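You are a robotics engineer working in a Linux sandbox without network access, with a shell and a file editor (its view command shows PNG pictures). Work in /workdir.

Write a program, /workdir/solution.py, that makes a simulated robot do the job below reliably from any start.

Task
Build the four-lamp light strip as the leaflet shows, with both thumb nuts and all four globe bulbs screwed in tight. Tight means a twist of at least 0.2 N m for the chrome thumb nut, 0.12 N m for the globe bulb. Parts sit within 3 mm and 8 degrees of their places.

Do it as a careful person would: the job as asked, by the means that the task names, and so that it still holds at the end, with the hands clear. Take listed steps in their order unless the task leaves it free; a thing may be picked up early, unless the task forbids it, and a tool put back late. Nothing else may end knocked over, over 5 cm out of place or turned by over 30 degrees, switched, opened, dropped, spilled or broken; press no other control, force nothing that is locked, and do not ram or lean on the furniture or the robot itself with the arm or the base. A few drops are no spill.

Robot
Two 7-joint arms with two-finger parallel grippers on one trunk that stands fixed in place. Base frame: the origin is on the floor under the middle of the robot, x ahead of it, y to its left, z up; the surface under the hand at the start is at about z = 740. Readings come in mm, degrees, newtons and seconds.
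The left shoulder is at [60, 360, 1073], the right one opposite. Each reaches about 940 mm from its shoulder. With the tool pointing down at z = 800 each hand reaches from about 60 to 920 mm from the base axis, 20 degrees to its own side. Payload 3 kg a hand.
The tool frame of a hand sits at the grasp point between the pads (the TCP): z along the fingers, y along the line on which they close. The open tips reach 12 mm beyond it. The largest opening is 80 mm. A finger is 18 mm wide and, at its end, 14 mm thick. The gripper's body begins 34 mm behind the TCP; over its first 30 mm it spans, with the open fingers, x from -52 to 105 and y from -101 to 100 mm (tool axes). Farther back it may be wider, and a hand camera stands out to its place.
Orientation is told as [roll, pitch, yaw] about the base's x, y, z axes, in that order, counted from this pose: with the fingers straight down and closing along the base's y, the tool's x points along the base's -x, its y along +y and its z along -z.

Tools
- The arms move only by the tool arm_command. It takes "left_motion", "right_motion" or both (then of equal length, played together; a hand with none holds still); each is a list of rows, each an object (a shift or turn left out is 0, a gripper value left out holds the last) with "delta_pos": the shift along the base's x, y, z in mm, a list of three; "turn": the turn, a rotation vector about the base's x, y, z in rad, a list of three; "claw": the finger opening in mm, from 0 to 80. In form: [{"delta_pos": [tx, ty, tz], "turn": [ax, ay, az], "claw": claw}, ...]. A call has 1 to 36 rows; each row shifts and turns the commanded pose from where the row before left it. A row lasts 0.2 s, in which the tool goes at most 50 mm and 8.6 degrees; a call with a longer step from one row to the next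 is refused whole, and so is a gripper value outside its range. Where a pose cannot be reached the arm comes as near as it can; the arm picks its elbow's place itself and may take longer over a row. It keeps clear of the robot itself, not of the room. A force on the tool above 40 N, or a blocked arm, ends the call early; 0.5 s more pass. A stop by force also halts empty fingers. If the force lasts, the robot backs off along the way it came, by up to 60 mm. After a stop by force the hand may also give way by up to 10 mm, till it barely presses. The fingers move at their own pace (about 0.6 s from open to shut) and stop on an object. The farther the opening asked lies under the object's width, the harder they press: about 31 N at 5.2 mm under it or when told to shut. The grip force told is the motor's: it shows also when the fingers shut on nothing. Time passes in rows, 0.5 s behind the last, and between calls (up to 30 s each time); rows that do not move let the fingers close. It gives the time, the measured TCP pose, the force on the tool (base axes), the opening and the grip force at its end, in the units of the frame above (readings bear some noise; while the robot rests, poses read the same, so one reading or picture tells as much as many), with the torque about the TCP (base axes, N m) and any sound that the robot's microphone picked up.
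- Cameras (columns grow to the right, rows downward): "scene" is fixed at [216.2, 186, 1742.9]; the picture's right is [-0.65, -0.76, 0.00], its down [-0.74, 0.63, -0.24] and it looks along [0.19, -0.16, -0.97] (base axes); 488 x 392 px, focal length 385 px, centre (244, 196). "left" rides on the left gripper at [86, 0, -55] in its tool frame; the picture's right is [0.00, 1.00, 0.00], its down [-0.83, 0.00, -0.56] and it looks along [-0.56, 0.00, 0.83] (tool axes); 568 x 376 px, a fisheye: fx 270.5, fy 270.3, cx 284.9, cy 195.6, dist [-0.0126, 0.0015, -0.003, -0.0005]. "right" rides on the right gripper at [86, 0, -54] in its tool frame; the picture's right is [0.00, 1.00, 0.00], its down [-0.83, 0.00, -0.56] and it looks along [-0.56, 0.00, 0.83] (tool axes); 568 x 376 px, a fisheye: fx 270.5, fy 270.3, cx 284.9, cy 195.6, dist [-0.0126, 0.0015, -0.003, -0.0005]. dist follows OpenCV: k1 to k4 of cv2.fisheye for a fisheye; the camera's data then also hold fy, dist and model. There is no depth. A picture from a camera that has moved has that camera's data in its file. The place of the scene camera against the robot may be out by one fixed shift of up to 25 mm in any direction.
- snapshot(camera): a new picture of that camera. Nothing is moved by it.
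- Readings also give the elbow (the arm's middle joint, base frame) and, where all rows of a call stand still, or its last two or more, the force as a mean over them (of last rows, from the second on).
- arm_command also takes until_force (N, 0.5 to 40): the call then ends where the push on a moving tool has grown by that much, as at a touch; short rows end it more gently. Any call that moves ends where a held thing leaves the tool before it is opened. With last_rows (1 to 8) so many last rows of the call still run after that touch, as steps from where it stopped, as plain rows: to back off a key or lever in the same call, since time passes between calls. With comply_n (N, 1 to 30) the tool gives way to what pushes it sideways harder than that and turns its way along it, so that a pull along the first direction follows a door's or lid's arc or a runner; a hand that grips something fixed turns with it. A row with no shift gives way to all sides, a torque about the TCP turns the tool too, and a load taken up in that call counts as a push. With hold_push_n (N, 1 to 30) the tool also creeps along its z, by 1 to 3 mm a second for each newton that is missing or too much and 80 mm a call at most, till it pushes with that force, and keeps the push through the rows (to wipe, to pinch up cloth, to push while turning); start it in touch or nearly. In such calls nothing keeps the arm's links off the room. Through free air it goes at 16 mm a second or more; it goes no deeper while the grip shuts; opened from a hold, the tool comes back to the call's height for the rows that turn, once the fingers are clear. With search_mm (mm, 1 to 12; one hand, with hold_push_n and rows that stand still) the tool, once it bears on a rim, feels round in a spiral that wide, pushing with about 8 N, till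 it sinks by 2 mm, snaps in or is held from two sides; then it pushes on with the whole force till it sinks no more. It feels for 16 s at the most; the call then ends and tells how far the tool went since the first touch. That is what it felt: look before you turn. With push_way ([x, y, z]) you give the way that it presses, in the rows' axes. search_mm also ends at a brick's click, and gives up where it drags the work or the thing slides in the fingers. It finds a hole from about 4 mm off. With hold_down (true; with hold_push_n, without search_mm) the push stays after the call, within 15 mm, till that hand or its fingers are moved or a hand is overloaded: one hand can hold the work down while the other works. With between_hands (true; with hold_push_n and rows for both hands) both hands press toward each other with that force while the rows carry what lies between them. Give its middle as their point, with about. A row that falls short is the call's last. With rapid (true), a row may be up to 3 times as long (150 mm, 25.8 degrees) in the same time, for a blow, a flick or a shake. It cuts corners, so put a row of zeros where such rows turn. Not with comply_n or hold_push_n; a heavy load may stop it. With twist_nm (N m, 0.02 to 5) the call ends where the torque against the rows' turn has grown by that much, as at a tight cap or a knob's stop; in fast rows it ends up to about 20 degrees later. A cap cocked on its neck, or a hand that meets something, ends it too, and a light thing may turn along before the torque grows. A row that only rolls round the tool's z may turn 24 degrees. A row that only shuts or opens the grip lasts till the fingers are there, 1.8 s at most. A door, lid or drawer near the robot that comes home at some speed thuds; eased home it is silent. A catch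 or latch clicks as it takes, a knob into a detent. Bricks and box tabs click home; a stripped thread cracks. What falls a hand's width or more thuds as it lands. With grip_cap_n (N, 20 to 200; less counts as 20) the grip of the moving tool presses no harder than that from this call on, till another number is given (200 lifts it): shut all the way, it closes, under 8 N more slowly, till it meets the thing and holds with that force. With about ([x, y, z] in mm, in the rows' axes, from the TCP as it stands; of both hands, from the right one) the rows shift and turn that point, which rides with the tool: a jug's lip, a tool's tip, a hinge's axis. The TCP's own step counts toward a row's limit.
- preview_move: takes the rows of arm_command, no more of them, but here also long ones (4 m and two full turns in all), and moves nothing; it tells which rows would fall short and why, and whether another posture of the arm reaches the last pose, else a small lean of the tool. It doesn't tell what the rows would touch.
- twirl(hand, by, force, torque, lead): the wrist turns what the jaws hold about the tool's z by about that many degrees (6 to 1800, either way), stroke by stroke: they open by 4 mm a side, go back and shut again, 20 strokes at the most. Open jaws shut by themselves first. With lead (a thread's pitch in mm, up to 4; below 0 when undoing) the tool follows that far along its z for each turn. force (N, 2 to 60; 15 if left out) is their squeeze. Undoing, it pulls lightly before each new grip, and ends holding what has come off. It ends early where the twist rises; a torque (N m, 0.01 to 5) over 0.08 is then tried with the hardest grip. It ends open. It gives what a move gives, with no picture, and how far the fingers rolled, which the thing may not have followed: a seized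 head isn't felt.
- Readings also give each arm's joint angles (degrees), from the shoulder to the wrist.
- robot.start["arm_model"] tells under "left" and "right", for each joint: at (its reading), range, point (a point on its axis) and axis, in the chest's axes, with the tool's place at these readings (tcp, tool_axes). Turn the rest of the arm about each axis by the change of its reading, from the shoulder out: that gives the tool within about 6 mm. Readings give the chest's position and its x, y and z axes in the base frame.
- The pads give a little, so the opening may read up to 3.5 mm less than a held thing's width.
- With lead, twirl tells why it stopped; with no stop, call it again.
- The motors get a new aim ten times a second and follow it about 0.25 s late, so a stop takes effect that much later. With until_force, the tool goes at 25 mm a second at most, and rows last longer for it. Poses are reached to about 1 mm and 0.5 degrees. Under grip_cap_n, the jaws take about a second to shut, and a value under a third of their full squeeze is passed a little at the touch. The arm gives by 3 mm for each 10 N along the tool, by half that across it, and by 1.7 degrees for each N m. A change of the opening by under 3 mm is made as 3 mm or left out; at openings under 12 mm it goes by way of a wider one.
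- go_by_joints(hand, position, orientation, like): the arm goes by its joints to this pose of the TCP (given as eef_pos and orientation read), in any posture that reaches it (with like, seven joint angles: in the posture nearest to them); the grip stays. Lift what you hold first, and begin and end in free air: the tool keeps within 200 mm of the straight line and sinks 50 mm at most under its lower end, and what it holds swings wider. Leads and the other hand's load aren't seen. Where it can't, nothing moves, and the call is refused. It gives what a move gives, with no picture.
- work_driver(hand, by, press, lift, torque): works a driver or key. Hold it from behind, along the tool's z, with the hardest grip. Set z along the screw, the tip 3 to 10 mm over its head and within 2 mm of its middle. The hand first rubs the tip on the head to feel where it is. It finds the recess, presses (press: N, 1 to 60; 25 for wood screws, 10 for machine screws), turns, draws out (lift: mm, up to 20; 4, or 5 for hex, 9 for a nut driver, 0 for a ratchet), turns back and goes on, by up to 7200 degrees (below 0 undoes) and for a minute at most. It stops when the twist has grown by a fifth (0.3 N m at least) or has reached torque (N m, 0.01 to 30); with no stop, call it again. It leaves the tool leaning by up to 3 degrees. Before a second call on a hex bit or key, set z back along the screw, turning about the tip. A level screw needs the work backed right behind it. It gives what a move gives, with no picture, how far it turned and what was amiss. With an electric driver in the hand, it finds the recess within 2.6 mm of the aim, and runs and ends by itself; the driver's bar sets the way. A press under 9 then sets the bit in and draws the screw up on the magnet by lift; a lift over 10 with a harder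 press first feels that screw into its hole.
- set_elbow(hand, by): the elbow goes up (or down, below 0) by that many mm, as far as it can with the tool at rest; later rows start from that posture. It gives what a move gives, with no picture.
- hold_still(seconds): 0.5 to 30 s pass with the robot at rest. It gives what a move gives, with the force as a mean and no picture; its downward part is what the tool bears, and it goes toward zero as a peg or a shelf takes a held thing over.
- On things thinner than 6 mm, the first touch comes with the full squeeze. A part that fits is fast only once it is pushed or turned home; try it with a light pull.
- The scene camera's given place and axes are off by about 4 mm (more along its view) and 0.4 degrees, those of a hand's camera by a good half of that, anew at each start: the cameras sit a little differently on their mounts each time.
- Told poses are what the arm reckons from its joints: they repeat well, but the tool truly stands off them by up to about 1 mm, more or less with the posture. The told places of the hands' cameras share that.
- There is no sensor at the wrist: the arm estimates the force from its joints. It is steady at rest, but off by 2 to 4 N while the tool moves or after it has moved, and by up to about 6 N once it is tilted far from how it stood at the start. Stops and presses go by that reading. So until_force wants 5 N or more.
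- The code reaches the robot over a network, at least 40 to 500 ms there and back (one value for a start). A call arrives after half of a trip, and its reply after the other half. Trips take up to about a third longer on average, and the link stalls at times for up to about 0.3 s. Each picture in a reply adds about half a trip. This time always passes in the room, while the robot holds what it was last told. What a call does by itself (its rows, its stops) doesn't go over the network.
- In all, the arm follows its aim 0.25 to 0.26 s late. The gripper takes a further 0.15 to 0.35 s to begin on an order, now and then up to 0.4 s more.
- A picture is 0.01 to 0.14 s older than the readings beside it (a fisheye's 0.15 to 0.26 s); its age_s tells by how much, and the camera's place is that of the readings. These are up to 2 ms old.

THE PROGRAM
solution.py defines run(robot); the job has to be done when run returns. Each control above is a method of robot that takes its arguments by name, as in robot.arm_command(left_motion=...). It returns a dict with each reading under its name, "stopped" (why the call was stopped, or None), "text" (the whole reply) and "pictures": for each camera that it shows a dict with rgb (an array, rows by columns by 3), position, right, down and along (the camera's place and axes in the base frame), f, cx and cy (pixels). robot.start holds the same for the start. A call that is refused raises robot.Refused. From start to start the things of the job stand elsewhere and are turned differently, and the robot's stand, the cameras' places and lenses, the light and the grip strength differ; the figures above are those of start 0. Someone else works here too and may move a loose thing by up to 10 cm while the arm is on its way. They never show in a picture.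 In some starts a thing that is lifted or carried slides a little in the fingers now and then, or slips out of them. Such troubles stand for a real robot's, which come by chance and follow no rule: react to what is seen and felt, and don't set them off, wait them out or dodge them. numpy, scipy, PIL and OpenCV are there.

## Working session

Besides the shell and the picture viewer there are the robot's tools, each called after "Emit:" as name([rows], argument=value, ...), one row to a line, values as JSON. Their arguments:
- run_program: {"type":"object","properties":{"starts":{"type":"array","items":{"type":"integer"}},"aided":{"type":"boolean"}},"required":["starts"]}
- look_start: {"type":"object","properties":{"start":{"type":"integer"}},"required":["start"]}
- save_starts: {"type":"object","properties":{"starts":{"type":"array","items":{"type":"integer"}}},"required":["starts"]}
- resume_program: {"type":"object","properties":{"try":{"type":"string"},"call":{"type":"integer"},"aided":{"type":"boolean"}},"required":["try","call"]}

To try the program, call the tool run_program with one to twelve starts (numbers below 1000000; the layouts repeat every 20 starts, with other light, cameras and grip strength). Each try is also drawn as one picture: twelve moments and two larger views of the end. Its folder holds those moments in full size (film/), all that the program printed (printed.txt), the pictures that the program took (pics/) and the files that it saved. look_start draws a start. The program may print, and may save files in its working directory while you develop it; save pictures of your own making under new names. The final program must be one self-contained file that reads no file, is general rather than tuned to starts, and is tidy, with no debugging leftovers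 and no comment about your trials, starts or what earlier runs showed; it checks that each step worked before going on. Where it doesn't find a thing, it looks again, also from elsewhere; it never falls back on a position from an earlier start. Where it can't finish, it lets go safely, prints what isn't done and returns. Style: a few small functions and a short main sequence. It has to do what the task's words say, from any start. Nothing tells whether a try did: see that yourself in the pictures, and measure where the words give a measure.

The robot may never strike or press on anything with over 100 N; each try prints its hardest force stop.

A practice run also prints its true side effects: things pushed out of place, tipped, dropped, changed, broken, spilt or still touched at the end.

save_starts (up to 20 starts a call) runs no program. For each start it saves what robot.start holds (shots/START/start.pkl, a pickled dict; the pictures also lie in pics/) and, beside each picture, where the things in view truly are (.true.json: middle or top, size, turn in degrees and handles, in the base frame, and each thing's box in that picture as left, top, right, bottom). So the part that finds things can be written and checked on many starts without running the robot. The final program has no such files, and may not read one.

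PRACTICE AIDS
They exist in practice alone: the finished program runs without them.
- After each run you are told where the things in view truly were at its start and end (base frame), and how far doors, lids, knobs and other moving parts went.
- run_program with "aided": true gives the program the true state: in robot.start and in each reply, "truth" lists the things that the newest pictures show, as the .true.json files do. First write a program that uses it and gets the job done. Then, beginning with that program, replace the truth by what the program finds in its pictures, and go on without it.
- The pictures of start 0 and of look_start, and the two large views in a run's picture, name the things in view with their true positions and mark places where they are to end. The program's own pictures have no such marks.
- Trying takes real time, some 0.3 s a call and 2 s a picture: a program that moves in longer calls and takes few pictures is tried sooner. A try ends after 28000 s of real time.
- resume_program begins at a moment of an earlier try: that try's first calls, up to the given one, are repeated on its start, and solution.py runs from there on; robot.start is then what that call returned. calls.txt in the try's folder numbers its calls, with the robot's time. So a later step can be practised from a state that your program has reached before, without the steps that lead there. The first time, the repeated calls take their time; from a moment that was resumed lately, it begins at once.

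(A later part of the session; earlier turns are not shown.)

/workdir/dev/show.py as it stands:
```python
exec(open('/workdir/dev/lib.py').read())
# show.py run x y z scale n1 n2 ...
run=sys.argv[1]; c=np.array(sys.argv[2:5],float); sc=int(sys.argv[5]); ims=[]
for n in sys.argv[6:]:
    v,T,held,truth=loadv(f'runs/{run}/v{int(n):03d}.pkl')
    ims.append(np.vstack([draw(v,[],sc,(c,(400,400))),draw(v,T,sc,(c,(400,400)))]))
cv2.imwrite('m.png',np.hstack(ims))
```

```bash
cd /workdir && awk '$1>1265 && $1<1640' runs/035_start35/log.txt | grep -v ' follow ' | cut -c1-200
```

```text
1266.5 look 95 [484.9 206.8 854.7] [ 0.  -0.2 -0.2] cmd [484.81 207.06 854.54] [-0.08 -0.08  0.  ]
1266.5   sight lampholder [484.83 206.95 754.44] yaw 0.40 tilt 0.0 
1271.2 look 96 [334.3 294.2 890.3] [ 0.  -0.2 -0.1] cmd [334.44 294.4  890.26] [-0.04 -0.08  0.  ]
1271.2   measure True bulb [335.3  294.27 750.44] yaw 0.06 tilt 0.0 [0.87 1.  ] 
1274.0 look 97 [335.8 294.1 848.9] [-0.1 -0.2 -0.2] cmd [335.3  294.27 849.24] [-0.04 -0.08  0.  ]
1274.0   measure True bulb [335.35 294.17 750.44] yaw 0.06 tilt 0.0 [0.74 1.  ] 
1279.2   lower 800.4 True [335.6 293.8 799.8] F [-0.3  0.1 -0.1] 
1280.9   hold 49.5 [ 0.04 -0.   49.16]
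1284.5   reply [335.1 293.9 851.9] 8.6 stopped in row 6 (left hand): the held thing left the tool; the commanded pose is now the measured one
1287.4 look 98 [410.6 359.3 880.9] [-0.1 14.9  0.1] cmd [410.24 359.06 880.62] [ 0.04 14.96 -0.04]
1289.8 look 99 [409.4 229.  880.5] [-0.1 14.8  0.1] cmd [409.76 228.94 880.46] [ 0.04 14.92 -0.04]
1294.1 look 100 [369.9 253.6 880.3] [ -0.2  15.1 -90.2] cmd [369.96 253.78 880.38] [-90.08  15.04  -0.08]
1294.1   search 8s [('0.91', 'bulb [335.23 289.73 750.98] yaw 0.09 tilt 0.7'), ('0.64', 'bulb [385.47 291.25 798.13] yaw -178.97 tilt 86.9 mid [348.13 290.47 800.16]'), ('0.63', 'bulb [335.66 240.33 7
1294.1   search 2s [('0.92', 'bulb [335.53 290.09 750.94] yaw 0.99 tilt 0.2')]
1307.3 look 101 [335.2 374.9 880.4] [  0.2   0.1 -89.8] cmd [335.47 375.08 880.42] [-89.92   0.04   0.08]
1311.2 look 102 [316.8 257.  880. ] [  0.   -0.2 -25. ] cmd [316.97 257.02 880.26] [-25.    -0.08   0.  ]
1314.9 look 103 [299.9 213.2 880.5] [-0.1  0.  39.9] cmd [300.22 213.06 880.46] [39.96  0.   -0.04]
1314.9   inspected bulb [335.7  290.13 750.92] yaw 0.00 tilt 0.0 [0. 0. 1.] 
1314.9 FOUND AGAIN bulb [335.7  290.13 750.92] yaw 0.00 tilt 0.0 
1323.7   joints [ 31.2  13.3   1.5 120.3  -0.6  46.3  33.3] UNWOUND
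1327.7 look 104 [485.8 206.7 855.4] [ 0.  -0.1  0.1] cmd [485.55 206.46 854.82] [ 0.04 -0.04  0.  ]
1327.7   sight lampholder [484.69 206.9  754.44] yaw 0.42 tilt 0.0 
1332.3 look 105 [335.1 290.5 890.6] [0.  0.2 0.1] cmd [334.92 290.45 890.67] [0.04 0.08 0.  ]
1332.3   measure True bulb [336.24 290.33 750.92] yaw 0.01 tilt 0.0 [0.89 1.  ] 
1335.1 look 106 [336.3 290.4 850.2] [0.  0.2 0.1] cmd [336.24 290.33 849.71] [0.04 0.08 0.  ]
1335.1   measure True bulb [336.37 290.38 750.92] yaw 0.01 tilt 0.0 [0.79 1.  ] 
1340.2   lower 800.9 True [337.1 290.4 812.2] F [-1.3  1.5 -0.1] 
1341.9   hold 48.4 [ 0.61 -0.09 61.29]
1347.6 look 107 [487.4 206.7 888.6] [ 0.1  0.2 -0.1] cmd [487.4 206.7 888.6] [-0.1  0.2  0.1]
1347.6   grasp [ 0.61 -0.07 61.79] axis [  0.24   0.1  -57.3 ] bulb [486.58 206.74 826.81] yaw 0.01 tilt 0.0 [0.46 0.87] 
1347.6   seat bulb [485.34 206.97 789.44] yaw 90.13 tilt 0.0
1351.4   lower 848.7 False [486.4 207.5 861.6] F [-1.   0.7  0.7] stopped in row 5 (left hand): the force on the tool changed by as much as was asked; the commanded pose now li
1352.5   lower 848.7 False [486.3 207.4 861.6] F [-1.2  0.3  1.6] stopped in row 3 (left hand): the force on the tool changed by as much as was asked; the commanded pose now li
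1354.4 look 108 [485.4 207.1 877.7] [ 0.1  0.2 -0.1] cmd [486.21 206.94 878.23] [0.02 0.24 0.1 ]
1354.4   grasp [ 0.59 -0.14 61.63] axis [  0.22   0.07 -57.3 ] bulb [484.6  207.07 816.08] yaw 0.01 tilt 0.0 [0.47 0.87] 
1354.4   seat bulb [485.28 207.04 789.44] yaw 90.15 tilt 0.0
1357.8   lower 848.6 False [486.5 207.  861.9] F [-0.3  1.9  1.5] stopped in row 4 (left hand): the force on the tool changed by as much as was asked; the commanded pose now li
1358.8   lower 848.6 False [486.8 207.  861.9] F [-0.4  1.7  1.7] stopped in row 2 (left hand): the force on the tool changed by as much as was asked; the commanded pose now li
1360.7 look 109 [486.3 207.7 877.8] [ 0.1  0.2 -0.1] cmd [486.8  207.1  878.07] [0.04 0.22 0.07]
1360.7   grasp [ 0.58 -0.26 61.67] axis [  0.26   0.05 -57.3 ] bulb [485.5  207.55 816.13] yaw 0.01 tilt 0.1 [0.47 0.87] 
1360.7   seat bulb [485.45 206.84 789.44] yaw 90.13 tilt 0.0
1364.0   lower 848.6 False [485.4 207.3 861.9] F [0.1 0.9 0.9] stopped in row 4 (left hand): the force on the tool changed by as much as was asked; the commanded pose now li
1365.1   lower 848.6 False [485.4 207.3 861.9] F [-0.1  1.2  1.5] stopped in row 2 (left hand): the force on the tool changed by as much as was asked; the commanded pose now li
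1366.9 look 110 [485.1 207.4 877.4] [ 0.1  0.2 -0.1] cmd [485.61 207.06 878.11] [0.02 0.26 0.05]
1366.9   grasp [ 0.58 -0.22 61.38] axis [  0.45   0.05 -57.3 ] bulb [484.31 207.29 816.02] yaw 0.01 tilt 0.3 [0.43 0.87] 
1366.9   seat bulb [485.21 206.9  789.44] yaw 90.12 tilt 0.0
1370.3   lower 848.3 False [486.1 208.1 861.8] F [-0.9  0.5  1.5] stopped in row 5 (left hand): the force on the tool changed by as much as was asked; the commanded pose now li
1371.4   lower 848.3 False [486.2 208.2 861.8] F [-0.8  0.5  0.9] stopped in row 2 (left hand): the force on the tool changed by as much as was asked; the commanded pose now li
1373.2 look 111 [485.8 208.5 877.3] [ 0.   0.7 -0.1] cmd [486.27 207.77 877.82] [0.02 0.45 0.05]
1373.2   grasp [ 0.57 -0.25 61.68] axis [  0.24   0.02 -57.3 ] bulb [484.48 208.25 815.63] yaw 0.01 tilt 0.5 [0.44 0.87] 
1373.2   seat bulb [485.51 206.88 789.44] yaw 90.11 tilt 0.0
1376.5   lower 848.6 False [486.1 207.1 861.7] F [0.1 0.9 0.3] stopped in row 4 (left hand): the force on the tool changed by as much as was asked; the commanded pose now li
1377.6   lower 848.6 False [486.2 207.  861.7] F [0.5 0.8 1.1] stopped in row 2 (left hand): the force on the tool changed by as much as was asked; the commanded pose now li
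1379.5 look 112 [485.9 206.8 877.6] [ 0.1  0.2 -0.1] cmd [486.33 206.42 878.12] [0.01 0.24 0.02]
1379.5   grasp [ 0.56 -0.01 61.76] axis [  0.78   0.08 -57.29] bulb [485.12 206.9  815.85] yaw 0.01 tilt 0.6 [0.42 0.87] 
1379.5   seat bulb [484.98 206.99 789.44] yaw 90.16 tilt 0.0
1382.8   lower 848.7 False [487.2 208.2 861.8] F [0.2 0.6 0.4] stopped in row 4 (left hand): the force on the tool changed by as much as was asked; the commanded pose now li
1384.0   lower 848.7 False [487.5 208.  861.7] F [-0.1  0.2  0. ] stopped in row 3 (left hand): the force on the tool changed by as much as was asked; the commanded pose now li
1385.8 look 113 [486.5 208.5 878.1] [ 0.1  0.7 -0.1] cmd [487.49 208.01 878.18] [0.05 0.78 0.08]
1385.8   grasp [ 0.54 -0.1  61.67] axis [  0.61   0.05 -57.3 ] bulb [485.2  208.51 816.44] yaw 0.01 tilt 0.1 [0.39 0.87] 
1385.8   seat bulb [485.13 206.77 789.44] yaw 90.19 tilt 0.0
1389.2   lower 848.6 False [485.7 206.3 862. ] F [-0.6 -0.2  0.3] stopped in row 4 (left hand): the force on the tool changed by as much as was asked; the commanded pose now li
1390.3   lower 848.6 False [485.7 206.1 862. ] F [-0.5  0.1  0.8] stopped in row 2 (left hand): the force on the tool changed by as much as was asked; the commanded pose now li
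1392.2 look 114 [484.9 206.1 877.4] [ 0.1  0.7 -0.1] cmd [485.24 205.72 878.1 ] [0.08 0.61 0.05]
1392.2   grasp [ 0.54 -0.25 61.67] axis [  0.75  -0.02 -57.3 ] bulb [483.61 205.96 815.74] yaw 0.01 tilt 0.1 [0.41 0.88] 
1392.2   seat bulb [485.1  206.61 789.44] yaw 90.14 tilt 0.0
1395.6   lower 848.6 False [488.  206.5 861.4] F [-0.2  1.8  1.9] stopped in row 5 (left hand): the force on the tool changed by as much as was asked; the commanded pose now li
1396.7   lower 848.6 False [487.9 206.5 861.4] F [-0.5  1.6  1.4] stopped in row 2 (left hand): the force on the tool changed by as much as was asked; the commanded pose now li
1398.5 look 115 [487.  206.4 877.4] [ 0.1  0.7 -0.1] cmd [487.55 205.78 878.1 ] [ 0.03  0.75 -0.02]
1398.5   grasp [ 0.54 -0.16 61.45] axis [  0.63  -0.   -57.3 ] bulb [485.71 206.35 815.96] yaw 0.01 tilt 0.1 [0.38 0.87] 
1398.5   seat bulb [485.07 206.83 789.44] yaw 90.12 tilt 0.0
1401.8   lower 848.4 False [485.2 207.8 861.8] F [-2.   1.1  0. ] stopped in row 4 (left hand): the force on the tool changed by as much as was asked; the commanded pose now li
1403.0   lower 848.4 False [485.4 208.1 861.7] F [-1.9  1.2  0.6] stopped in row 2 (left hand): the force on the tool changed by as much as was asked; the commanded pose now li
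1404.8 look 116 [485.  208.4 877.5] [ 0.1  0.7 -0.1] cmd [485.18 208.1  877.89] [ 0.01  0.63 -0.  ]
1404.8   grasp [ 0.53 -0.09 61.53] axis [  0.63  -0.   -57.3 ] bulb [483.72 208.42 815.98] yaw 0.01 tilt 0.1 [0.37 0.87] 
1404.8   seat bulb [485.23 206.65 789.44] yaw 90.14 tilt 0.0
1408.1   lower 848.5 False [488.  207.5 861.5] F [-1.3  0.8  0.4] stopped in row 4 (left hand): the force on the tool changed by as much as was asked; the commanded pose now li
1409.2   lower 848.5 False [488.1 207.6 861.5] F [-1.   0.6  0.9] stopped in row 2 (left hand): the force on the tool changed by as much as was asked; the commanded pose now li
1411.0 look 117 [488.3 207.3 877.5] [ 0.1  0.7 -0.1] cmd [488.44 206.73 877.96] [ 0.03  0.63 -0.  ]
1411.0   grasp [ 0.54 -0.07 61.37] axis [  0.63   0.02 -57.3 ] bulb [487.01 207.34 816.14] yaw 0.01 tilt 0.1 [0.39 0.87] 
1411.0   seat bulb [485.34 206.81 789.44] yaw 90.16 tilt 0.0
1414.3   lower 848.3 False [483.9 207.3 862. ] F [-1.   0.7  1.1] stopped in row 4 (left hand): the force on the tool changed by as much as was asked; the commanded pose now li
1415.4   lower 848.3 False [484.2 207.2 862. ] F [-1.   0.9  1.6] stopped in row 2 (left hand): the force on the tool changed by as much as was asked; the commanded pose now li
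1417.0 look 118 [484.  207.8 877.5] [ 0.1  0.7 -0.1] cmd [484.56 206.86 877.8 ] [0.05 0.63 0.02]
1417.0   grasp [ 0.54 -0.12 61.49] axis [  0.73  -0.   -57.3 ] bulb [482.71 207.79 816.02] yaw 0.01 tilt 0.1 [0.4  0.87] 
1417.0   seat bulb [485.23 206.82 789.44] yaw 90.10 tilt 0.0
1420.6   lower 848.4 False [486.7 209.2 861.8] F [-0.4  0.4  0.6] stopped in row 5 (left hand): the force on the tool changed by as much as was asked; the commanded pose now li
1421.8   lower 848.4 False [486.5 209.2 861.8] F [-1.1  0.8  1.3] stopped in row 2 (left hand): the force on the tool changed by as much as was asked; the commanded pose now li
1423.7 look 119 [486.1 209.3 877.5] [ 0.1  0.7 -0.1] cmd [486.55 208.94 877.92] [-0.01  0.73 -0.  ]
1423.7   grasp [ 0.52 -0.12 61.42] axis [  0.62  -0.01 -57.3 ] bulb [484.83 209.29 816.09] yaw 0.01 tilt 0.1 [0.4  0.87] 
1423.7   seat bulb [485.08 206.59 789.44] yaw 90.15 tilt 0.0
1427.2   lower 848.4 False [486.7 205.1 861.4] F [-2.1  1.5  1. ] stopped in row 5 (left hand): the force on the tool changed by as much as was asked; the commanded pose now li
1428.3   lower 848.4 False [485.9 204.8 861.4] F [-2.4  1.2  1.4] stopped in row 3 (left hand): the force on the tool changed by as much as was asked; the commanded pose now li
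1430.2   inserted False
1436.6   lower 811.3 False [337.9 292.1 830.3] F [-1.9  0.5 -1.1] stopped in row 6 (left hand): the force on the tool changed by as much as was asked; the commanded pose now li
1439.8 PUT BACK
1442.7 look 120 [410.3 357.7 880.5] [ 0.  14.8  0. ] cmd [410.12 357.29 880.46] [ 0.   14.92  0.  ]
1445.1 look 121 [410.  227.3 880.2] [-0.1 14.8  0. ] cmd [410.   227.13 880.34] [ 0.   14.92 -0.04]
1449.3 look 122 [369.5 251.7 880.8] [ -0.1  15.3 -90.2] cmd [369.8  251.89 880.58] [-90.08  15.12  -0.04]
1449.3   search 9s [('0.10', 'bulb [256.15 198.6  775.67] yaw -118.59 tilt 94.8 mid [274.5  231.04 772.56]'), ('0.10', 'bulb [278.71 171.91 772.78] yaw -87.61 tilt 92.9 mid [279.35 209.25 770.86]'), (
1449.3   search 2s [('0.12', 'bulb [269.8  152.64 751.56] yaw 59.99 tilt 36.2 mid [279.85 172.33 781.73]')]
1464.5 look 123 [465.9 331.5 940.4] [  0.   14.9 -45.2] cmd [465.64 331.14 940.42] [-45.08  14.96   0.  ]
1469.0 look 124 [327.8 260.8 939.8] [   0.    15.3 -134.9] cmd [328.01 260.53 940.18] [-134.96   15.12    0.  ]
1472.2 look 125 [366.3 233.2 940.1] [ -0.1  14.9 179.9] cmd [366.52 233.29 940.3 ] [-180.04   14.96   -0.04]
1472.2   search 19s [('0.48', 'bulb [386.06 510.25 770.69] yaw 152.53 tilt 97.8 mid [418.96 493.2  765.64]'), ('0.45', 'bulb [427.37 482.54 720.6 ] yaw 0.21 tilt 3.5'), ('0.44', 'bulb [457.17 527.77 7
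1472.2   search 2s [('0.63', 'bulb [424.94 515.96 723.21] yaw -79.61 tilt 35.4 mid [428.69 494.64 753.7 ]')]
1499.2 look 126 [429.3 571.7 880.1] [  0.2   0.  -90.1] cmd [429.69 572.15 880.3 ] [-90.04   0.     0.08]
1502.8 look 127 [352.6 523.5 879.8] [ -0.3   0.1 -25.1] cmd [352.79 523.42 880.18] [-25.04   0.04  -0.12]
1506.4 look 128 [364.2 432.3 879.8] [ 0.   0.2 40. ] cmd [364.58 432.61 880.18] [40.    0.08  0.  ]
1506.4   inspected bulb [433.63 533.   743.52] yaw -95.00 tilt 66.0 mid [430.65 498.96 758.73] [-0.08 -0.91  0.41] 
1506.4 FOUND AGAIN bulb [433.63 533.   743.52] yaw -95.00 tilt 66.0 mid [430.65 498.96 758.73] 
1506.4   joints [ 32.3 -25.6 -57.2 169.2 -42.   32.8  55. ] 
1510.8 look 129 [484.7 205.7 853.8] [ 0.1 -0.3 -0.1] cmd [484.7 205.7 853.8] [-0.1 -0.3  0.1]
1510.8   sight lampholder [486.35 206.9  754.44] yaw 0.41 tilt 0.0 
1515.7 look 130 [430.1 489.  854.4] [  0.    0.2 -94.9] cmd [430.1 489.  854.4] [-94.9   0.2   0. ]
1515.7   measure True bulb [433.39 533.02 743.52] yaw -94.95 tilt 66.0 mid [430.44 498.98 758.73] [0.6 1. ] 
1518.5 look 131 [429.9 487.9 813.4] [  0.    0.2 -94.9] cmd [429.43 487.51 812.83] [-94.9   0.2   0. ]
1518.5   measure True bulb [433.48 532.98 743.52] yaw -95.01 tilt 66.0 mid [430.5  498.95 758.73] [0.59 1.  ] 
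1523.6   lower 763.9 True [429.8 487.2 763.4] F [-0.4  0.6  1.5] 
1525.3   hold 49.5 [45.86  0.09 20.14]
1534.1   lower 762.1 False [401.8 500.7 763.4] F [-0.3 -0.3 -0.6] stopped in row 10 (left hand): the force on the tool changed by as much as was asked; the commanded pose now l
1540.8 look 132 [430.2 564.5 880.3] [-0.2 15.1 -0.1] cmd [430.14 564.6  880.38] [-0.04 15.04 -0.08]
1543.1 look 133 [429.7 434.7 880.4] [-0.2 15.  -0.1] cmd [429.94 434.68 880.42] [-0.04 15.   -0.08]
1547.3 look 134 [389.4 459.4 879.8] [ -0.1  15.1 -89.9] cmd [389.82 459.56 880.18] [-89.96  15.04  -0.04]
1547.3   search 12s [('0.59', 'bulb [351.92 499.12 771.11] yaw -176.96 tilt 98.3 mid [388.9  500.13 765.68]'), ('0.55', 'bulb [450.64 499.06 770.69] yaw -1.37 tilt 97.8 mid [413.6  500.12 765.62]'), (
1547.3   search 2s [('0.83', 'bulb [413.57 490.29 716.72] yaw 139.70 tilt 18.7 mid [404.33 497.93 752.14]'), ('0.65', 'bulb [354.52 500.   746.48] yaw -0.49 tilt 69.6 mid [389.57 500.37 759.51]')]
1563.7 look 135 [400.8 585.8 880.7] [  0.1   0.1 -89.9] cmd [401.05 585.63 880.54] [-89.96   0.04   0.04]
1567.2 look 136 [323.8 536.4 880.3] [  0.3  -0.1 -25.1] cmd [324.03 536.42 880.38] [-25.04  -0.04   0.12]
1570.8 look 137 [335.5 445.3 881. ] [-0.1 -0.2 40. ] cmd [335.86 445.64 880.66] [40.   -0.08 -0.04]
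1570.8   inspected bulb [355.91 498.33 743.75] yaw 2.50 tilt 66.0 mid [390.04 499.82 758.96] [0.91 0.04 0.41] 
1570.8 FOUND AGAIN bulb [355.91 498.33 743.75] yaw 2.50 tilt 66.0 mid [390.04 499.82 758.96] 
1579.3   joints [ 31.9  13.1   0.8 120.4  -0.4  46.4  33.1] UNWOUND
1583.3 look 138 [484.8 206.3 854.8] [-0.1  0.2  0. ] cmd [485.39 206.45 854.58] [ 0.    0.08 -0.04]
1583.3   sight lampholder [484.99 206.38 754.44] yaw 0.43 tilt 0.0 
1587.1   tilted [np.float64(401.5273052048994), np.float64(500.25417037760576), np.float64(854.0557800211986)] [ 2.56 57.    0.  ] [  1.7  27.2 -18.  122.1  -5.3  87.4 -13.1] elbow [ 275.   379.  1317
1587.1 look 139 [401.1 499.7 853.8] [ 0.  57.   2.5] cmd [401.36 500.03 853.95] [ 2.54 57.    0.  ]
1587.1   measure True bulb [355.48 498.78 743.75] yaw 2.09 tilt 66.0 mid [389.62 500.03 758.96] [0.67 1.  ] 
1589.9 look 140 [401.8 499.7 812.4] [ 0.  57.   2.5] cmd [401.12 500.54 813.06] [ 2.54 57.    0.  ]
1589.9   measure True bulb [355.63 499.34 743.75] yaw 1.64 tilt 66.0 mid [389.79 500.31 758.96] [0.68 1.  ] 
1595.0   lower 764.1 True [401.  500.6 763. ] F [ 0.5  0.2 -0.7] 
1596.7   hold 49.1 [ 8.51 -0.11 48.82]
1604.5 look 141 [485.9 205.5 865.6] [ 0.3 -9.  -0.1] cmd [485.9 205.5 865.6] [-0.1 -9.   0.3]
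1604.5   grasp [ 8.99 -0.02 51.88] axis [ -9.29   0.14 -56.54] bulb [485.13 205.75 812.95] yaw 0.00 tilt 0.4 [0.2  0.89] 
1604.5   seat bulb [485.12 206.59 789.44] yaw 90.09 tilt 0.0
1607.8   lower 839.6 False [486.6 206.5 853.8] F [-1.2  1.9  0.8] stopped in row 5 (left hand): the force on the tool changed by as much as was asked; the commanded pose now li
1609.0   lower 839.6 False [486.2 207.1 853.7] F [-1.3  1.3  1.3] stopped in row 3 (left hand): the force on the tool changed by as much as was asked; the commanded pose now li
1610.6 look 142 [486.1 207.  869.5] [ 0.1 -9.  -0.1] cmd [485.58 206.48 869.09] [ 0.01 -9.33  0.14]
1610.6   grasp [ 9.02 -0.12 52.08] axis [ -9.97   0.11 -56.43] bulb [485.34 206.97 816.65] yaw -0.03 tilt 1.0 [0.23 0.87] 
1610.6   seat bulb [485.21 206.44 789.44] yaw 90.12 tilt 0.0
1614.2   lower 839.8 False [486.  206.8 853.6] F [-1.4  1.4  1. ] stopped in row 5 (left hand): the force on the tool changed by as much as was asked; the commanded pose now li
1615.3   lower 839.8 False [486.5 206.7 853.6] F [-1.8  1.3  0.7] stopped in row 2 (left hand): the force on the tool changed by as much as was asked; the commanded pose now li
1616.9 look 143 [486.5 206.7 868.9] [ 0.1 -9.8  0. ] cmd [485.73 206.46 869.3 ] [  0.04 -10.02   0.11]
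1616.9   grasp [ 9.02 -0.17 52.15] axis [-10.25   0.09 -56.38] bulb [486.48 206.62 815.98] yaw 0.07 tilt 0.5 [0.18 0.87] 
1616.9   seat bulb [485.2  206.12 789.44] yaw 90.08 tilt 0.0
1620.4   lower 839.9 False [485.4 206.2 853.6] F [-2.3  0.4  1. ] stopped in row 5 (left hand): the force on the tool changed by as much as was asked; the commanded pose now li
1621.6   lower 839.9 False [484.9 206.7 853.4] F [-1.8  0.3  0.9] stopped in row 3 (left hand): the force on the tool changed by as much as was asked; the commanded pose now li
1623.3 look 144 [484.7 207.  869.7] [ -0.2 -10.1   0. ] cmd [484.05 206.21 869.36] [  0.01 -10.31   0.09]
1623.3   grasp [ 8.97 -0.2  51.9 ] axis [-10.97   0.07 -56.24] bulb [484.97 206.62 817.03] yaw 0.02 tilt 1.0 [0.21 0.87] 
1623.3   seat bulb [485.76 206.28 789.44] yaw 90.12 tilt 0.0
1626.8   lower 839.6 False [485.2 207.5 853.4] F [-1.7  0.9  0.8] stopped in row 5 (left hand): the force on the tool changed by as much as was asked; the commanded pose now li
1627.9   lower 839.6 False [485.5 207.5 853.4] F [-1.9  1.3  1.1] stopped in row 2 (left hand): the force on the tool changed by as much as was asked; the commanded pose now li
1629.5 look 145 [485.2 207.6 868.8] [ -0.1 -10.6   0. ] cmd [484.63 207.11 869.1 ] [  0.05 -11.04   0.07]
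1629.5   grasp [ 8.95 -0.27 51.87] axis [-10.95   0.04 -56.24] bulb [485.94 207.24 816.17] yaw 0.04 tilt 0.4 [0.24 0.88] 
1629.5   seat bulb [485.46 206.28 789.44] yaw 90.10 tilt 0.0
1632.8   lower 839.6 False [485.  206.4 853.3] F [-0.6  1.4  1. ] stopped in row 4 (left hand): the force on the tool changed by as much as was asked; the commanded pose now li
1634.0   lower 839.6 False [484.7 206.2 853.3] F [-0.5  0.9  1.3] stopped in row 3 (left hand): the force on the tool changed by as much as was asked; the commanded pose now li
1635.6 look 146 [484.8 206.2 868.9] [ -0.2 -10.9   0.1] cmd [484.33 205.81 869.07] [  0.03 -11.02   0.05]
1635.6   grasp [ 9.01 -0.2  52.22] axis [-11.35   0.07 -56.16] bulb [485.83 205.82 815.92] yaw 0.12 tilt 0.6 [0.24 0.87] 
1635.6   seat bulb [485.48 206.3  789.44] yaw 90.09 tilt 0.0
1639.2   lower 839.9 False [486.2 208.2 853.2] F [-0.6  0.6  1.9] stopped in row 5 (left hand): the force on the tool changed by as much as was asked; the commanded pose now li
```

```bash
cd /workdir && awk '$1>885 && $1<920' runs/035_start24/log.txt | cut -c1-220; grep -n -i -E '^ *[0-9]+.*(133[5-9]|134[0-2])\.' runs/035_start35/calls.txt | head -20 | cut -c1-400; python3 dev/show.py 035_start24 488 208 805 2 73 75 80 91
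```

```text
 888.1 look 71 [397.6 222.8 797.4] [ -0.3  -0.2 -75.2] cmd [398.6  222.34 797.6 ] [-75.08  -0.08  -0.12]
 888.1   measure True sleeve [398.54 222.06 750.3 ] yaw 0.26 tilt 0.0 [0.61 1.  ] 
 892.1   lower 770.3 True [398.5 222.4 770.4] F [ 0.5 -1.4  1.2] 
 894.0   hold 32.2 [-0.37  0.   20.4 ]
 899.5 look 72 [487.6 208.4 837. ] [  0.1   0.1 -30.2] cmd [487.36 208.36 836.82] [-30.18   0.04   0.04]
 899.5   follow back pan [487.19  50.81 750.3 ] yaw 89.68 tilt 0.0
 899.5   grasp [-0.43 -0.1  18.71] axis [ -0.04  -0.02 -57.3 ] sleeve [487.91 208.15 818.29] yaw 45.26 tilt 0.2 [0.58 0.71] 
 899.5   seat sleeve [488.56 208.22 777.3 ] yaw 89.68 tilt 0.0
 903.1   lower 793.5 False [487.5 208.9 820.4] F [ 0.  -1.4  0.6] stopped in row 4 (left hand): the force on the tool changed by as much as was asked; the commanded pose now li
 904.3   lower 793.5 False [488.5 208.5 820.4] F [ 0.5 -0.6 -0.8] stopped in row 2 (left hand): the force on the tool changed by as much as was asked; the commanded pose now li
 906.1 look 73 [487.8 208.7 834.7] [  0.1   0.1 -30.7] cmd [488.24 208.54 835.01] [-30.78  -0.04  -0.02]
 906.1   follow back pan [487.15  50.66 750.3 ] yaw 89.57 tilt 0.0
 906.1   grasp [-0.51  0.05 18.6 ] axis [ -1.24   0.02 -57.29] sleeve [488.25 208.53 816.1 ] yaw 44.76 tilt 1.3 [0.63 0.7 ] 
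 906.1   seat sleeve [488.93 208.01 777.3 ] yaw 89.57 tilt 0.0
 909.9   lower 793.4 False [488.5 209.  820.5] F [-0.4 -0.6  1.6] stopped in row 4 (left hand): the force on the tool changed by as much as was asked; the commanded pose now li
 911.1   lower 793.4 False [488.8 209.  820.5] F [-1.2 -0.3  0.9] stopped in row 2 (left hand): the force on the tool changed by as much as was asked; the commanded pose now li
 912.8 look 74 [488.7 208.4 834.7] [ -0.2  -1.2 -30.7] cmd [488.81 208.43 834.89] [-30.88  -1.24   0.02]
 912.8   follow back pan [487.49  50.83 750.3 ] yaw 89.55 tilt 0.0
 912.8   grasp [-0.6   0.12 18.43] axis [ -1.67   0.03 -57.28] sleeve [489.58 207.94 816.29] yaw 44.75 tilt 0.5 [0.67 0.7 ] 
 912.8   seat sleeve [489.36 208.14 777.3 ] yaw 89.55 tilt 0.0
 916.5   lower 793.2 False [487.8 208.8 820.4] F [ 0.3 -1.7  0.3] stopped in row 4 (left hand): the force on the tool changed by as much as was asked; the commanded pose now li
 917.7   lower 793.2 False [487.9 208.9 820.4] F [-0.6 -1.7  1.3] stopped in row 2 (left hand): the force on the tool changed by as much as was asked; the commanded pose now li
 919.4 look 75 [487.3 209.1 834.6] [ -0.3  -1.6 -30.7] cmd [487.61 208.61 834.7 ] [-30.91  -1.67   0.03]
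 919.4   follow back pan [487.17  50.85 750.3 ] yaw 89.56 tilt 0.0
 919.4   grasp [-0.67  0.03 18.64] axis [ -1.88   0.01 -57.27] sleeve [488.29 208.43 815.99] yaw 44.75 tilt 0.4 [0.63 0.7 ] 
 919.4   seat sleeve [488.96 208.13 777.3 ] yaw 89.56 tilt 0.0
524:524 1335.1 s arm_command
525:525 1335.2 s snapshot
526:526 1336.2 s arm_command
527:527 1340.2 s arm_command
528:528 1341.9 s arm_command
529:529 1342.2 s preview_move
```

View /workdir/m.png

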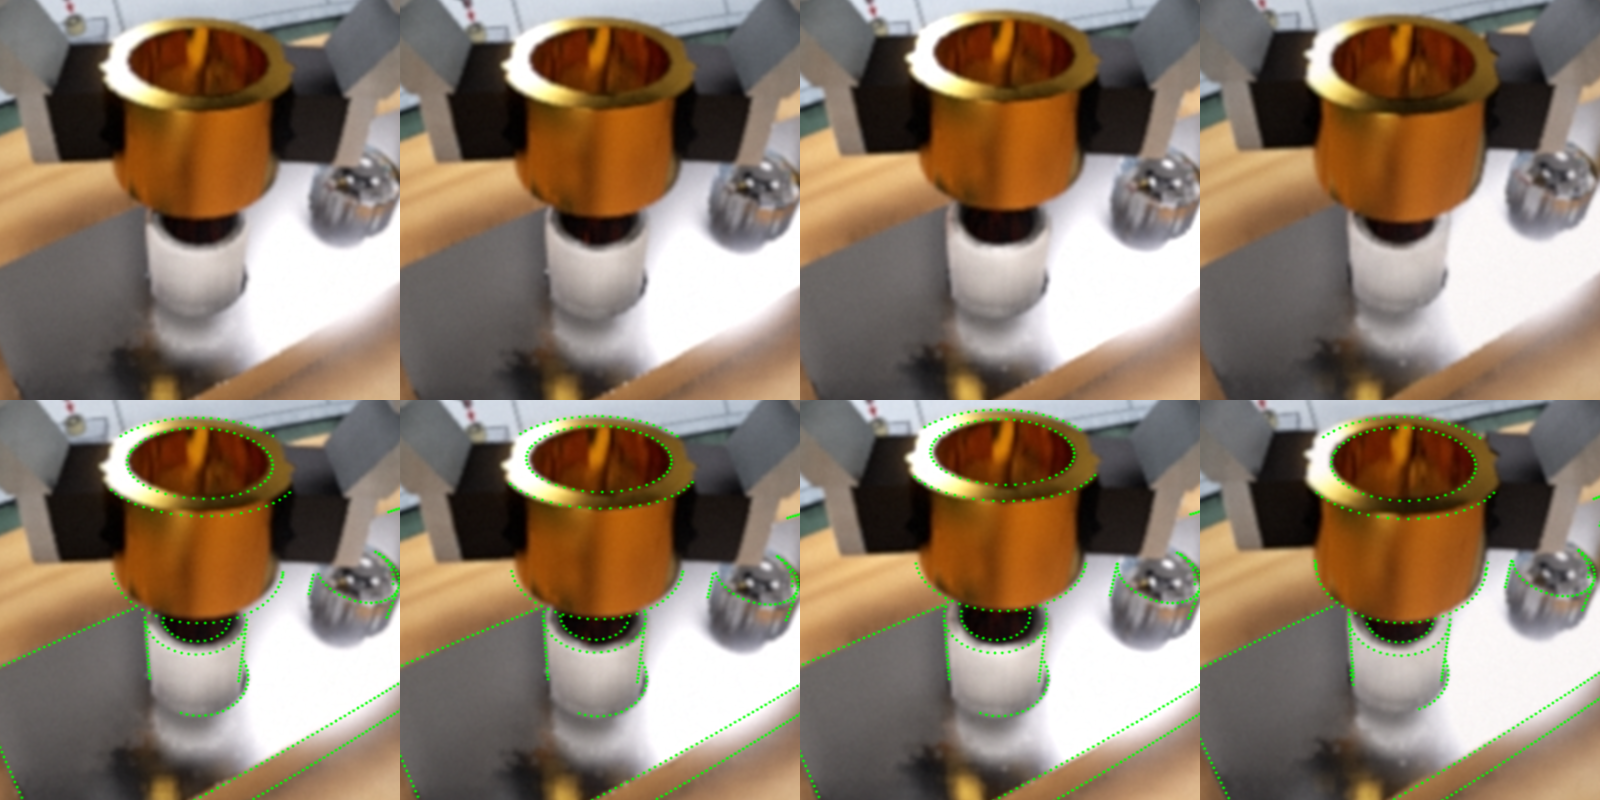

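```bash
cd /workdir && python3 dev/show.py 035_start35 335 290 785 3 101 102 103 106; cp m.png m1.png; python3 dev/show.py 035_start35 485 207 830 2 107 113 141 146; cat dev/t21.py; cat dev/t22.py; awk '$1>1635 && $1<1720' runs/035_start35/log.txt | grep -v ' follow ' | cut -c1-200
```

```text
exec(open('/workdir/dev/lib.py').read())
import types
src=open('/workdir/src/d.py').read(); new=src[src.index('def measure_grasp'):src.index('def seat_of')]
src=open('/workdir/src_026/d.py').read(); old=src[src.index('def measure_grasp'):src.index('def seat_of')].replace('measure_grasp','old_grasp')
exec(new); exec(old)
for r in sys.argv[1:]:
    for f in sorted(glob.glob(f'runs/{r}/v*.pkl'))[:104]:
        v,T,h,truth=loadv(f)
        if h is None or (r=='026_start3' and f[-7:-4]>'066'): continue
        out=[]
        for fn in (old_grasp,measure_grasp):
            b=types.SimpleNamespace(held=h,others=lambda t:[o for o in T if o is not t],grasp=v.tool.seeing(h),hand=types.SimpleNamespace(angles=[v.tool.yaw-180]))
            fn(b,v,*([r=='026_start2' and f[-7:-4]>'093'] if fn is measure_grasp else [])); g=v.tool.carrying(b.grasp); out.append(g)
        w={'thumb nut':'nut'}.get(h.kind.name,h.kind.name)
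        t=min([o for o in truth if w in o['name']],key=lambda o:np.linalg.norm(np.array(o['centre'])-h.middle))
        d=np.linalg.norm(out[0].pos-out[1].pos)
        print(r,f[-7:-4],h.kind.name,'same' if d<0.15 else 'DIFF %.2f'%d,'tilt %.1f %.1f true'%(out[0].tilt,out[1].tilt),t['tilt'],'' if d<0.15 else (out[0].middle,out[1].middle,t['centre']),flush=True)
exec(open('/workdir/dev/lib.py').read())
src=open('/workdir/src/b.py').read(); f=src[src.index('def bulb_axes'):src.index('def calibrate')]; exec(f[:f.index('    return ')]+'    return scores, turns\n')
racks=[Thing(RACK,(377,y,751),turned(90)) for y in(295,-195)]
def test(run,ns,c):
    V=[loadv(f'runs/{run}/v{n:03d}.pkl') for n in ns]; views=[v[0] for v in V]; T=V[-1][1]
    b=min([t for t in T if t.kind is BULB],key=lambda t:np.linalg.norm(t.pos[:2]-c[:2])); others=[t for t in T if t is not b]
    g=Thing(GLOBE,np.array(c,float)-50*UP); refine(views,g,others,[3,3,3,0,0,0])
    s,turns=bulb_axes(views,g,others+racks)
    ax=Rotation.from_euler("ZY", turns, degrees=True).apply(UP); far=ax@ax[s.argmax()]<0.97
    print(run,ns,'best %.1f'%s.max(),turns[s.argmax()],'second %.1f'%s[far].max(),turns[far][s[far].argmax()],'upright %.1f'%s[0],g.pos+50*UP)
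    ims=[]; a=ax[s.argmax()]; cen=g.pos+50*UP
    for v in views:
        u=np.cross(a,cen-v.eye); u/=np.linalg.norm(u)
        im=cv2.resize(v.picture['rgb'],None,fx=3,fy=3,interpolation=cv2.INTER_CUBIC)
        for sd in(1,-1):
            for p in v.project(cen+(NECK[:,:1]-50)*a+sd*NECK[:,1:]*u): cv2.circle(im,tuple(np.round((p+.5)*3-.5).astype(int)),1,(0,255,0),-1)
        q=v.project(cen-15*UP)*3; ims.append(cv2.getRectSubPix(im,(360,330),(float(q[0]),float(q[1])))[::-1,::-1,::-1])
    return np.hstack(ims)
cv2.imwrite('m.png',np.vstack([test('033_start8',[3,4,5],[442.3,269.8,796.7]),test('033_start8',[12,13,14],[416,501,764]),test('033_start8',[25,26,27],[352.8,-197,809])]))
1635.6 look 146 [484.8 206.2 868.9] [ -0.2 -10.9   0.1] cmd [484.33 205.81 869.07] [  0.03 -11.02   0.05]
1635.6   grasp [ 9.01 -0.2  52.22] axis [-11.35   0.07 -56.16] bulb [485.83 205.82 815.92] yaw 0.12 tilt 0.6 [0.24 0.87] 
1635.6   seat bulb [485.48 206.3  789.44] yaw 90.09 tilt 0.0
1639.2   lower 839.9 False [486.2 208.2 853.2] F [-0.6  0.6  1.9] stopped in row 5 (left hand): the force on the tool changed by as much as was asked; the commanded pose now li
1640.3   lower 839.9 False [486.5 208.1 853.3] F [-0.2 -0.8  1.4] stopped in row 3 (left hand): the force on the tool changed by as much as was asked; the commanded pose now li
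1642.1 look 147 [485.6 207.8 869.8] [ -0.1 -11.3   0. ] cmd [485.08 207.55 869.41] [  0.01 -11.42   0.07]
1642.1   grasp [ 8.98 -0.21 52.1 ] axis [-11.48   0.06 -56.14] bulb [487.   207.5  816.95] yaw 0.04 tilt 0.3 [0.21 0.87] 
1642.1   seat bulb [485.47 206.33 789.44] yaw 90.13 tilt 0.0
1645.7   lower 839.8 False [483.5 205.8 853.1] F [-0.2  1.5  0.6] stopped in row 5 (left hand): the force on the tool changed by as much as was asked; the commanded pose now li
1646.9   lower 839.8 False [484.  205.7 853.1] F [-0.4  1.4  1.6] stopped in row 3 (left hand): the force on the tool changed by as much as was asked; the commanded pose now li
1648.7 look 148 [483.2 205.8 869.2] [ -0.1 -11.3   0. ] cmd [482.74 205.38 869.29] [  0.06 -11.55   0.06]
1648.7   grasp [ 8.99 -0.15 52.08] axis [-11.65   0.08 -56.1 ] bulb [484.59 205.56 816.37] yaw 0.04 tilt 0.5 [0.26 0.86] 
1648.7   seat bulb [485.7  206.4  789.44] yaw 90.16 tilt 0.0
1652.2   lower 839.8 False [485.8 205.7 853.1] F [-0.7  0.7  1. ] stopped in row 5 (left hand): the force on the tool changed by as much as was asked; the commanded pose now li
1653.4   lower 839.8 False [485.8 205.7 853.1] F [-0.2  0.7  1.1] stopped in row 3 (left hand): the force on the tool changed by as much as was asked; the commanded pose now li
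1655.2 look 149 [485.9 205.7 868.8] [ -0.1 -11.5   0.1] cmd [485.01 205.38 869.26] [  0.08 -11.73   0.08]
1655.2   grasp [ 8.98 -0.14 52.03] axis [-12.03   0.08 -56.02] bulb [487.47 205.47 816.02] yaw 0.14 tilt 0.6 [0.23 0.86] 
1655.2   seat bulb [485.7  206.37 789.44] yaw 90.15 tilt 0.0
1658.8   lower 839.7 False [483.5 208.4 853.2] F [-1.2  1.8  1.4] stopped in row 5 (left hand): the force on the tool changed by as much as was asked; the commanded pose now li
1659.8   lower 839.7 False [483.4 208.5 853.2] F [-1.1  0.8  0.7] stopped in row 2 (left hand): the force on the tool changed by as much as was asked; the commanded pose now li
1661.4 look 150 [483.4 208.1 868.9] [ -0.1 -12.1   0. ] cmd [482.45 207.54 869.2 ] [  0.07 -12.12   0.08]
1661.4   grasp [ 4.43 -0.28 52.93] axis [ -8.99   0.03 -56.59] bulb [490.16 207.73 816.22] yaw 0.04 tilt 3.1 [0.37 0.88] 
1661.4   seat bulb [485.54 206.44 789.44] yaw 90.13 tilt 0.0
1664.9   lower 839.9 False [484.3 207.4 853.4] F [-1.4  0.7  1.1] stopped in row 5 (left hand): the force on the tool changed by as much as was asked; the commanded pose now li
1666.1   lower 839.9 False [484.5 207.4 853.4] F [-1.7  0.3  1.3] stopped in row 3 (left hand): the force on the tool changed by as much as was asked; the commanded pose now li
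1667.9 look 151 [484.4 207.6 869.1] [-0.3 -8.9  0. ] cmd [483.61 206.68 869.41] [ 0.06 -9.02  0.03]
1667.9   grasp [ 4.43 -0.27 53.15] axis [-10.32   0.02 -56.36] bulb [488.25 207.05 815.91] yaw 0.01 tilt 1.5 [0.35 0.88] 
1667.9   seat bulb [485.89 206.36 789.44] yaw 90.18 tilt 0.0
1671.6   lower 840.0 False [478.6 207.8 848.9] F [-1.4  2.1  0.5] stopped in row 6 (left hand): the force on the tool changed by as much as was asked; the commanded pose now li
1673.0   lower 840.0 False [479.2 208.4 844.2] F [-0.8  3.9  0.4] stopped in row 3 (left hand): the force on the tool changed by as much as was asked; the commanded pose now li
1673.0   inserted True
1673.0 DONE bulb 157.5 real 589s
1684.6   lower 839.4 True [485.8 207.5 839.9] F [-1.   1.7 -0.3] 
```

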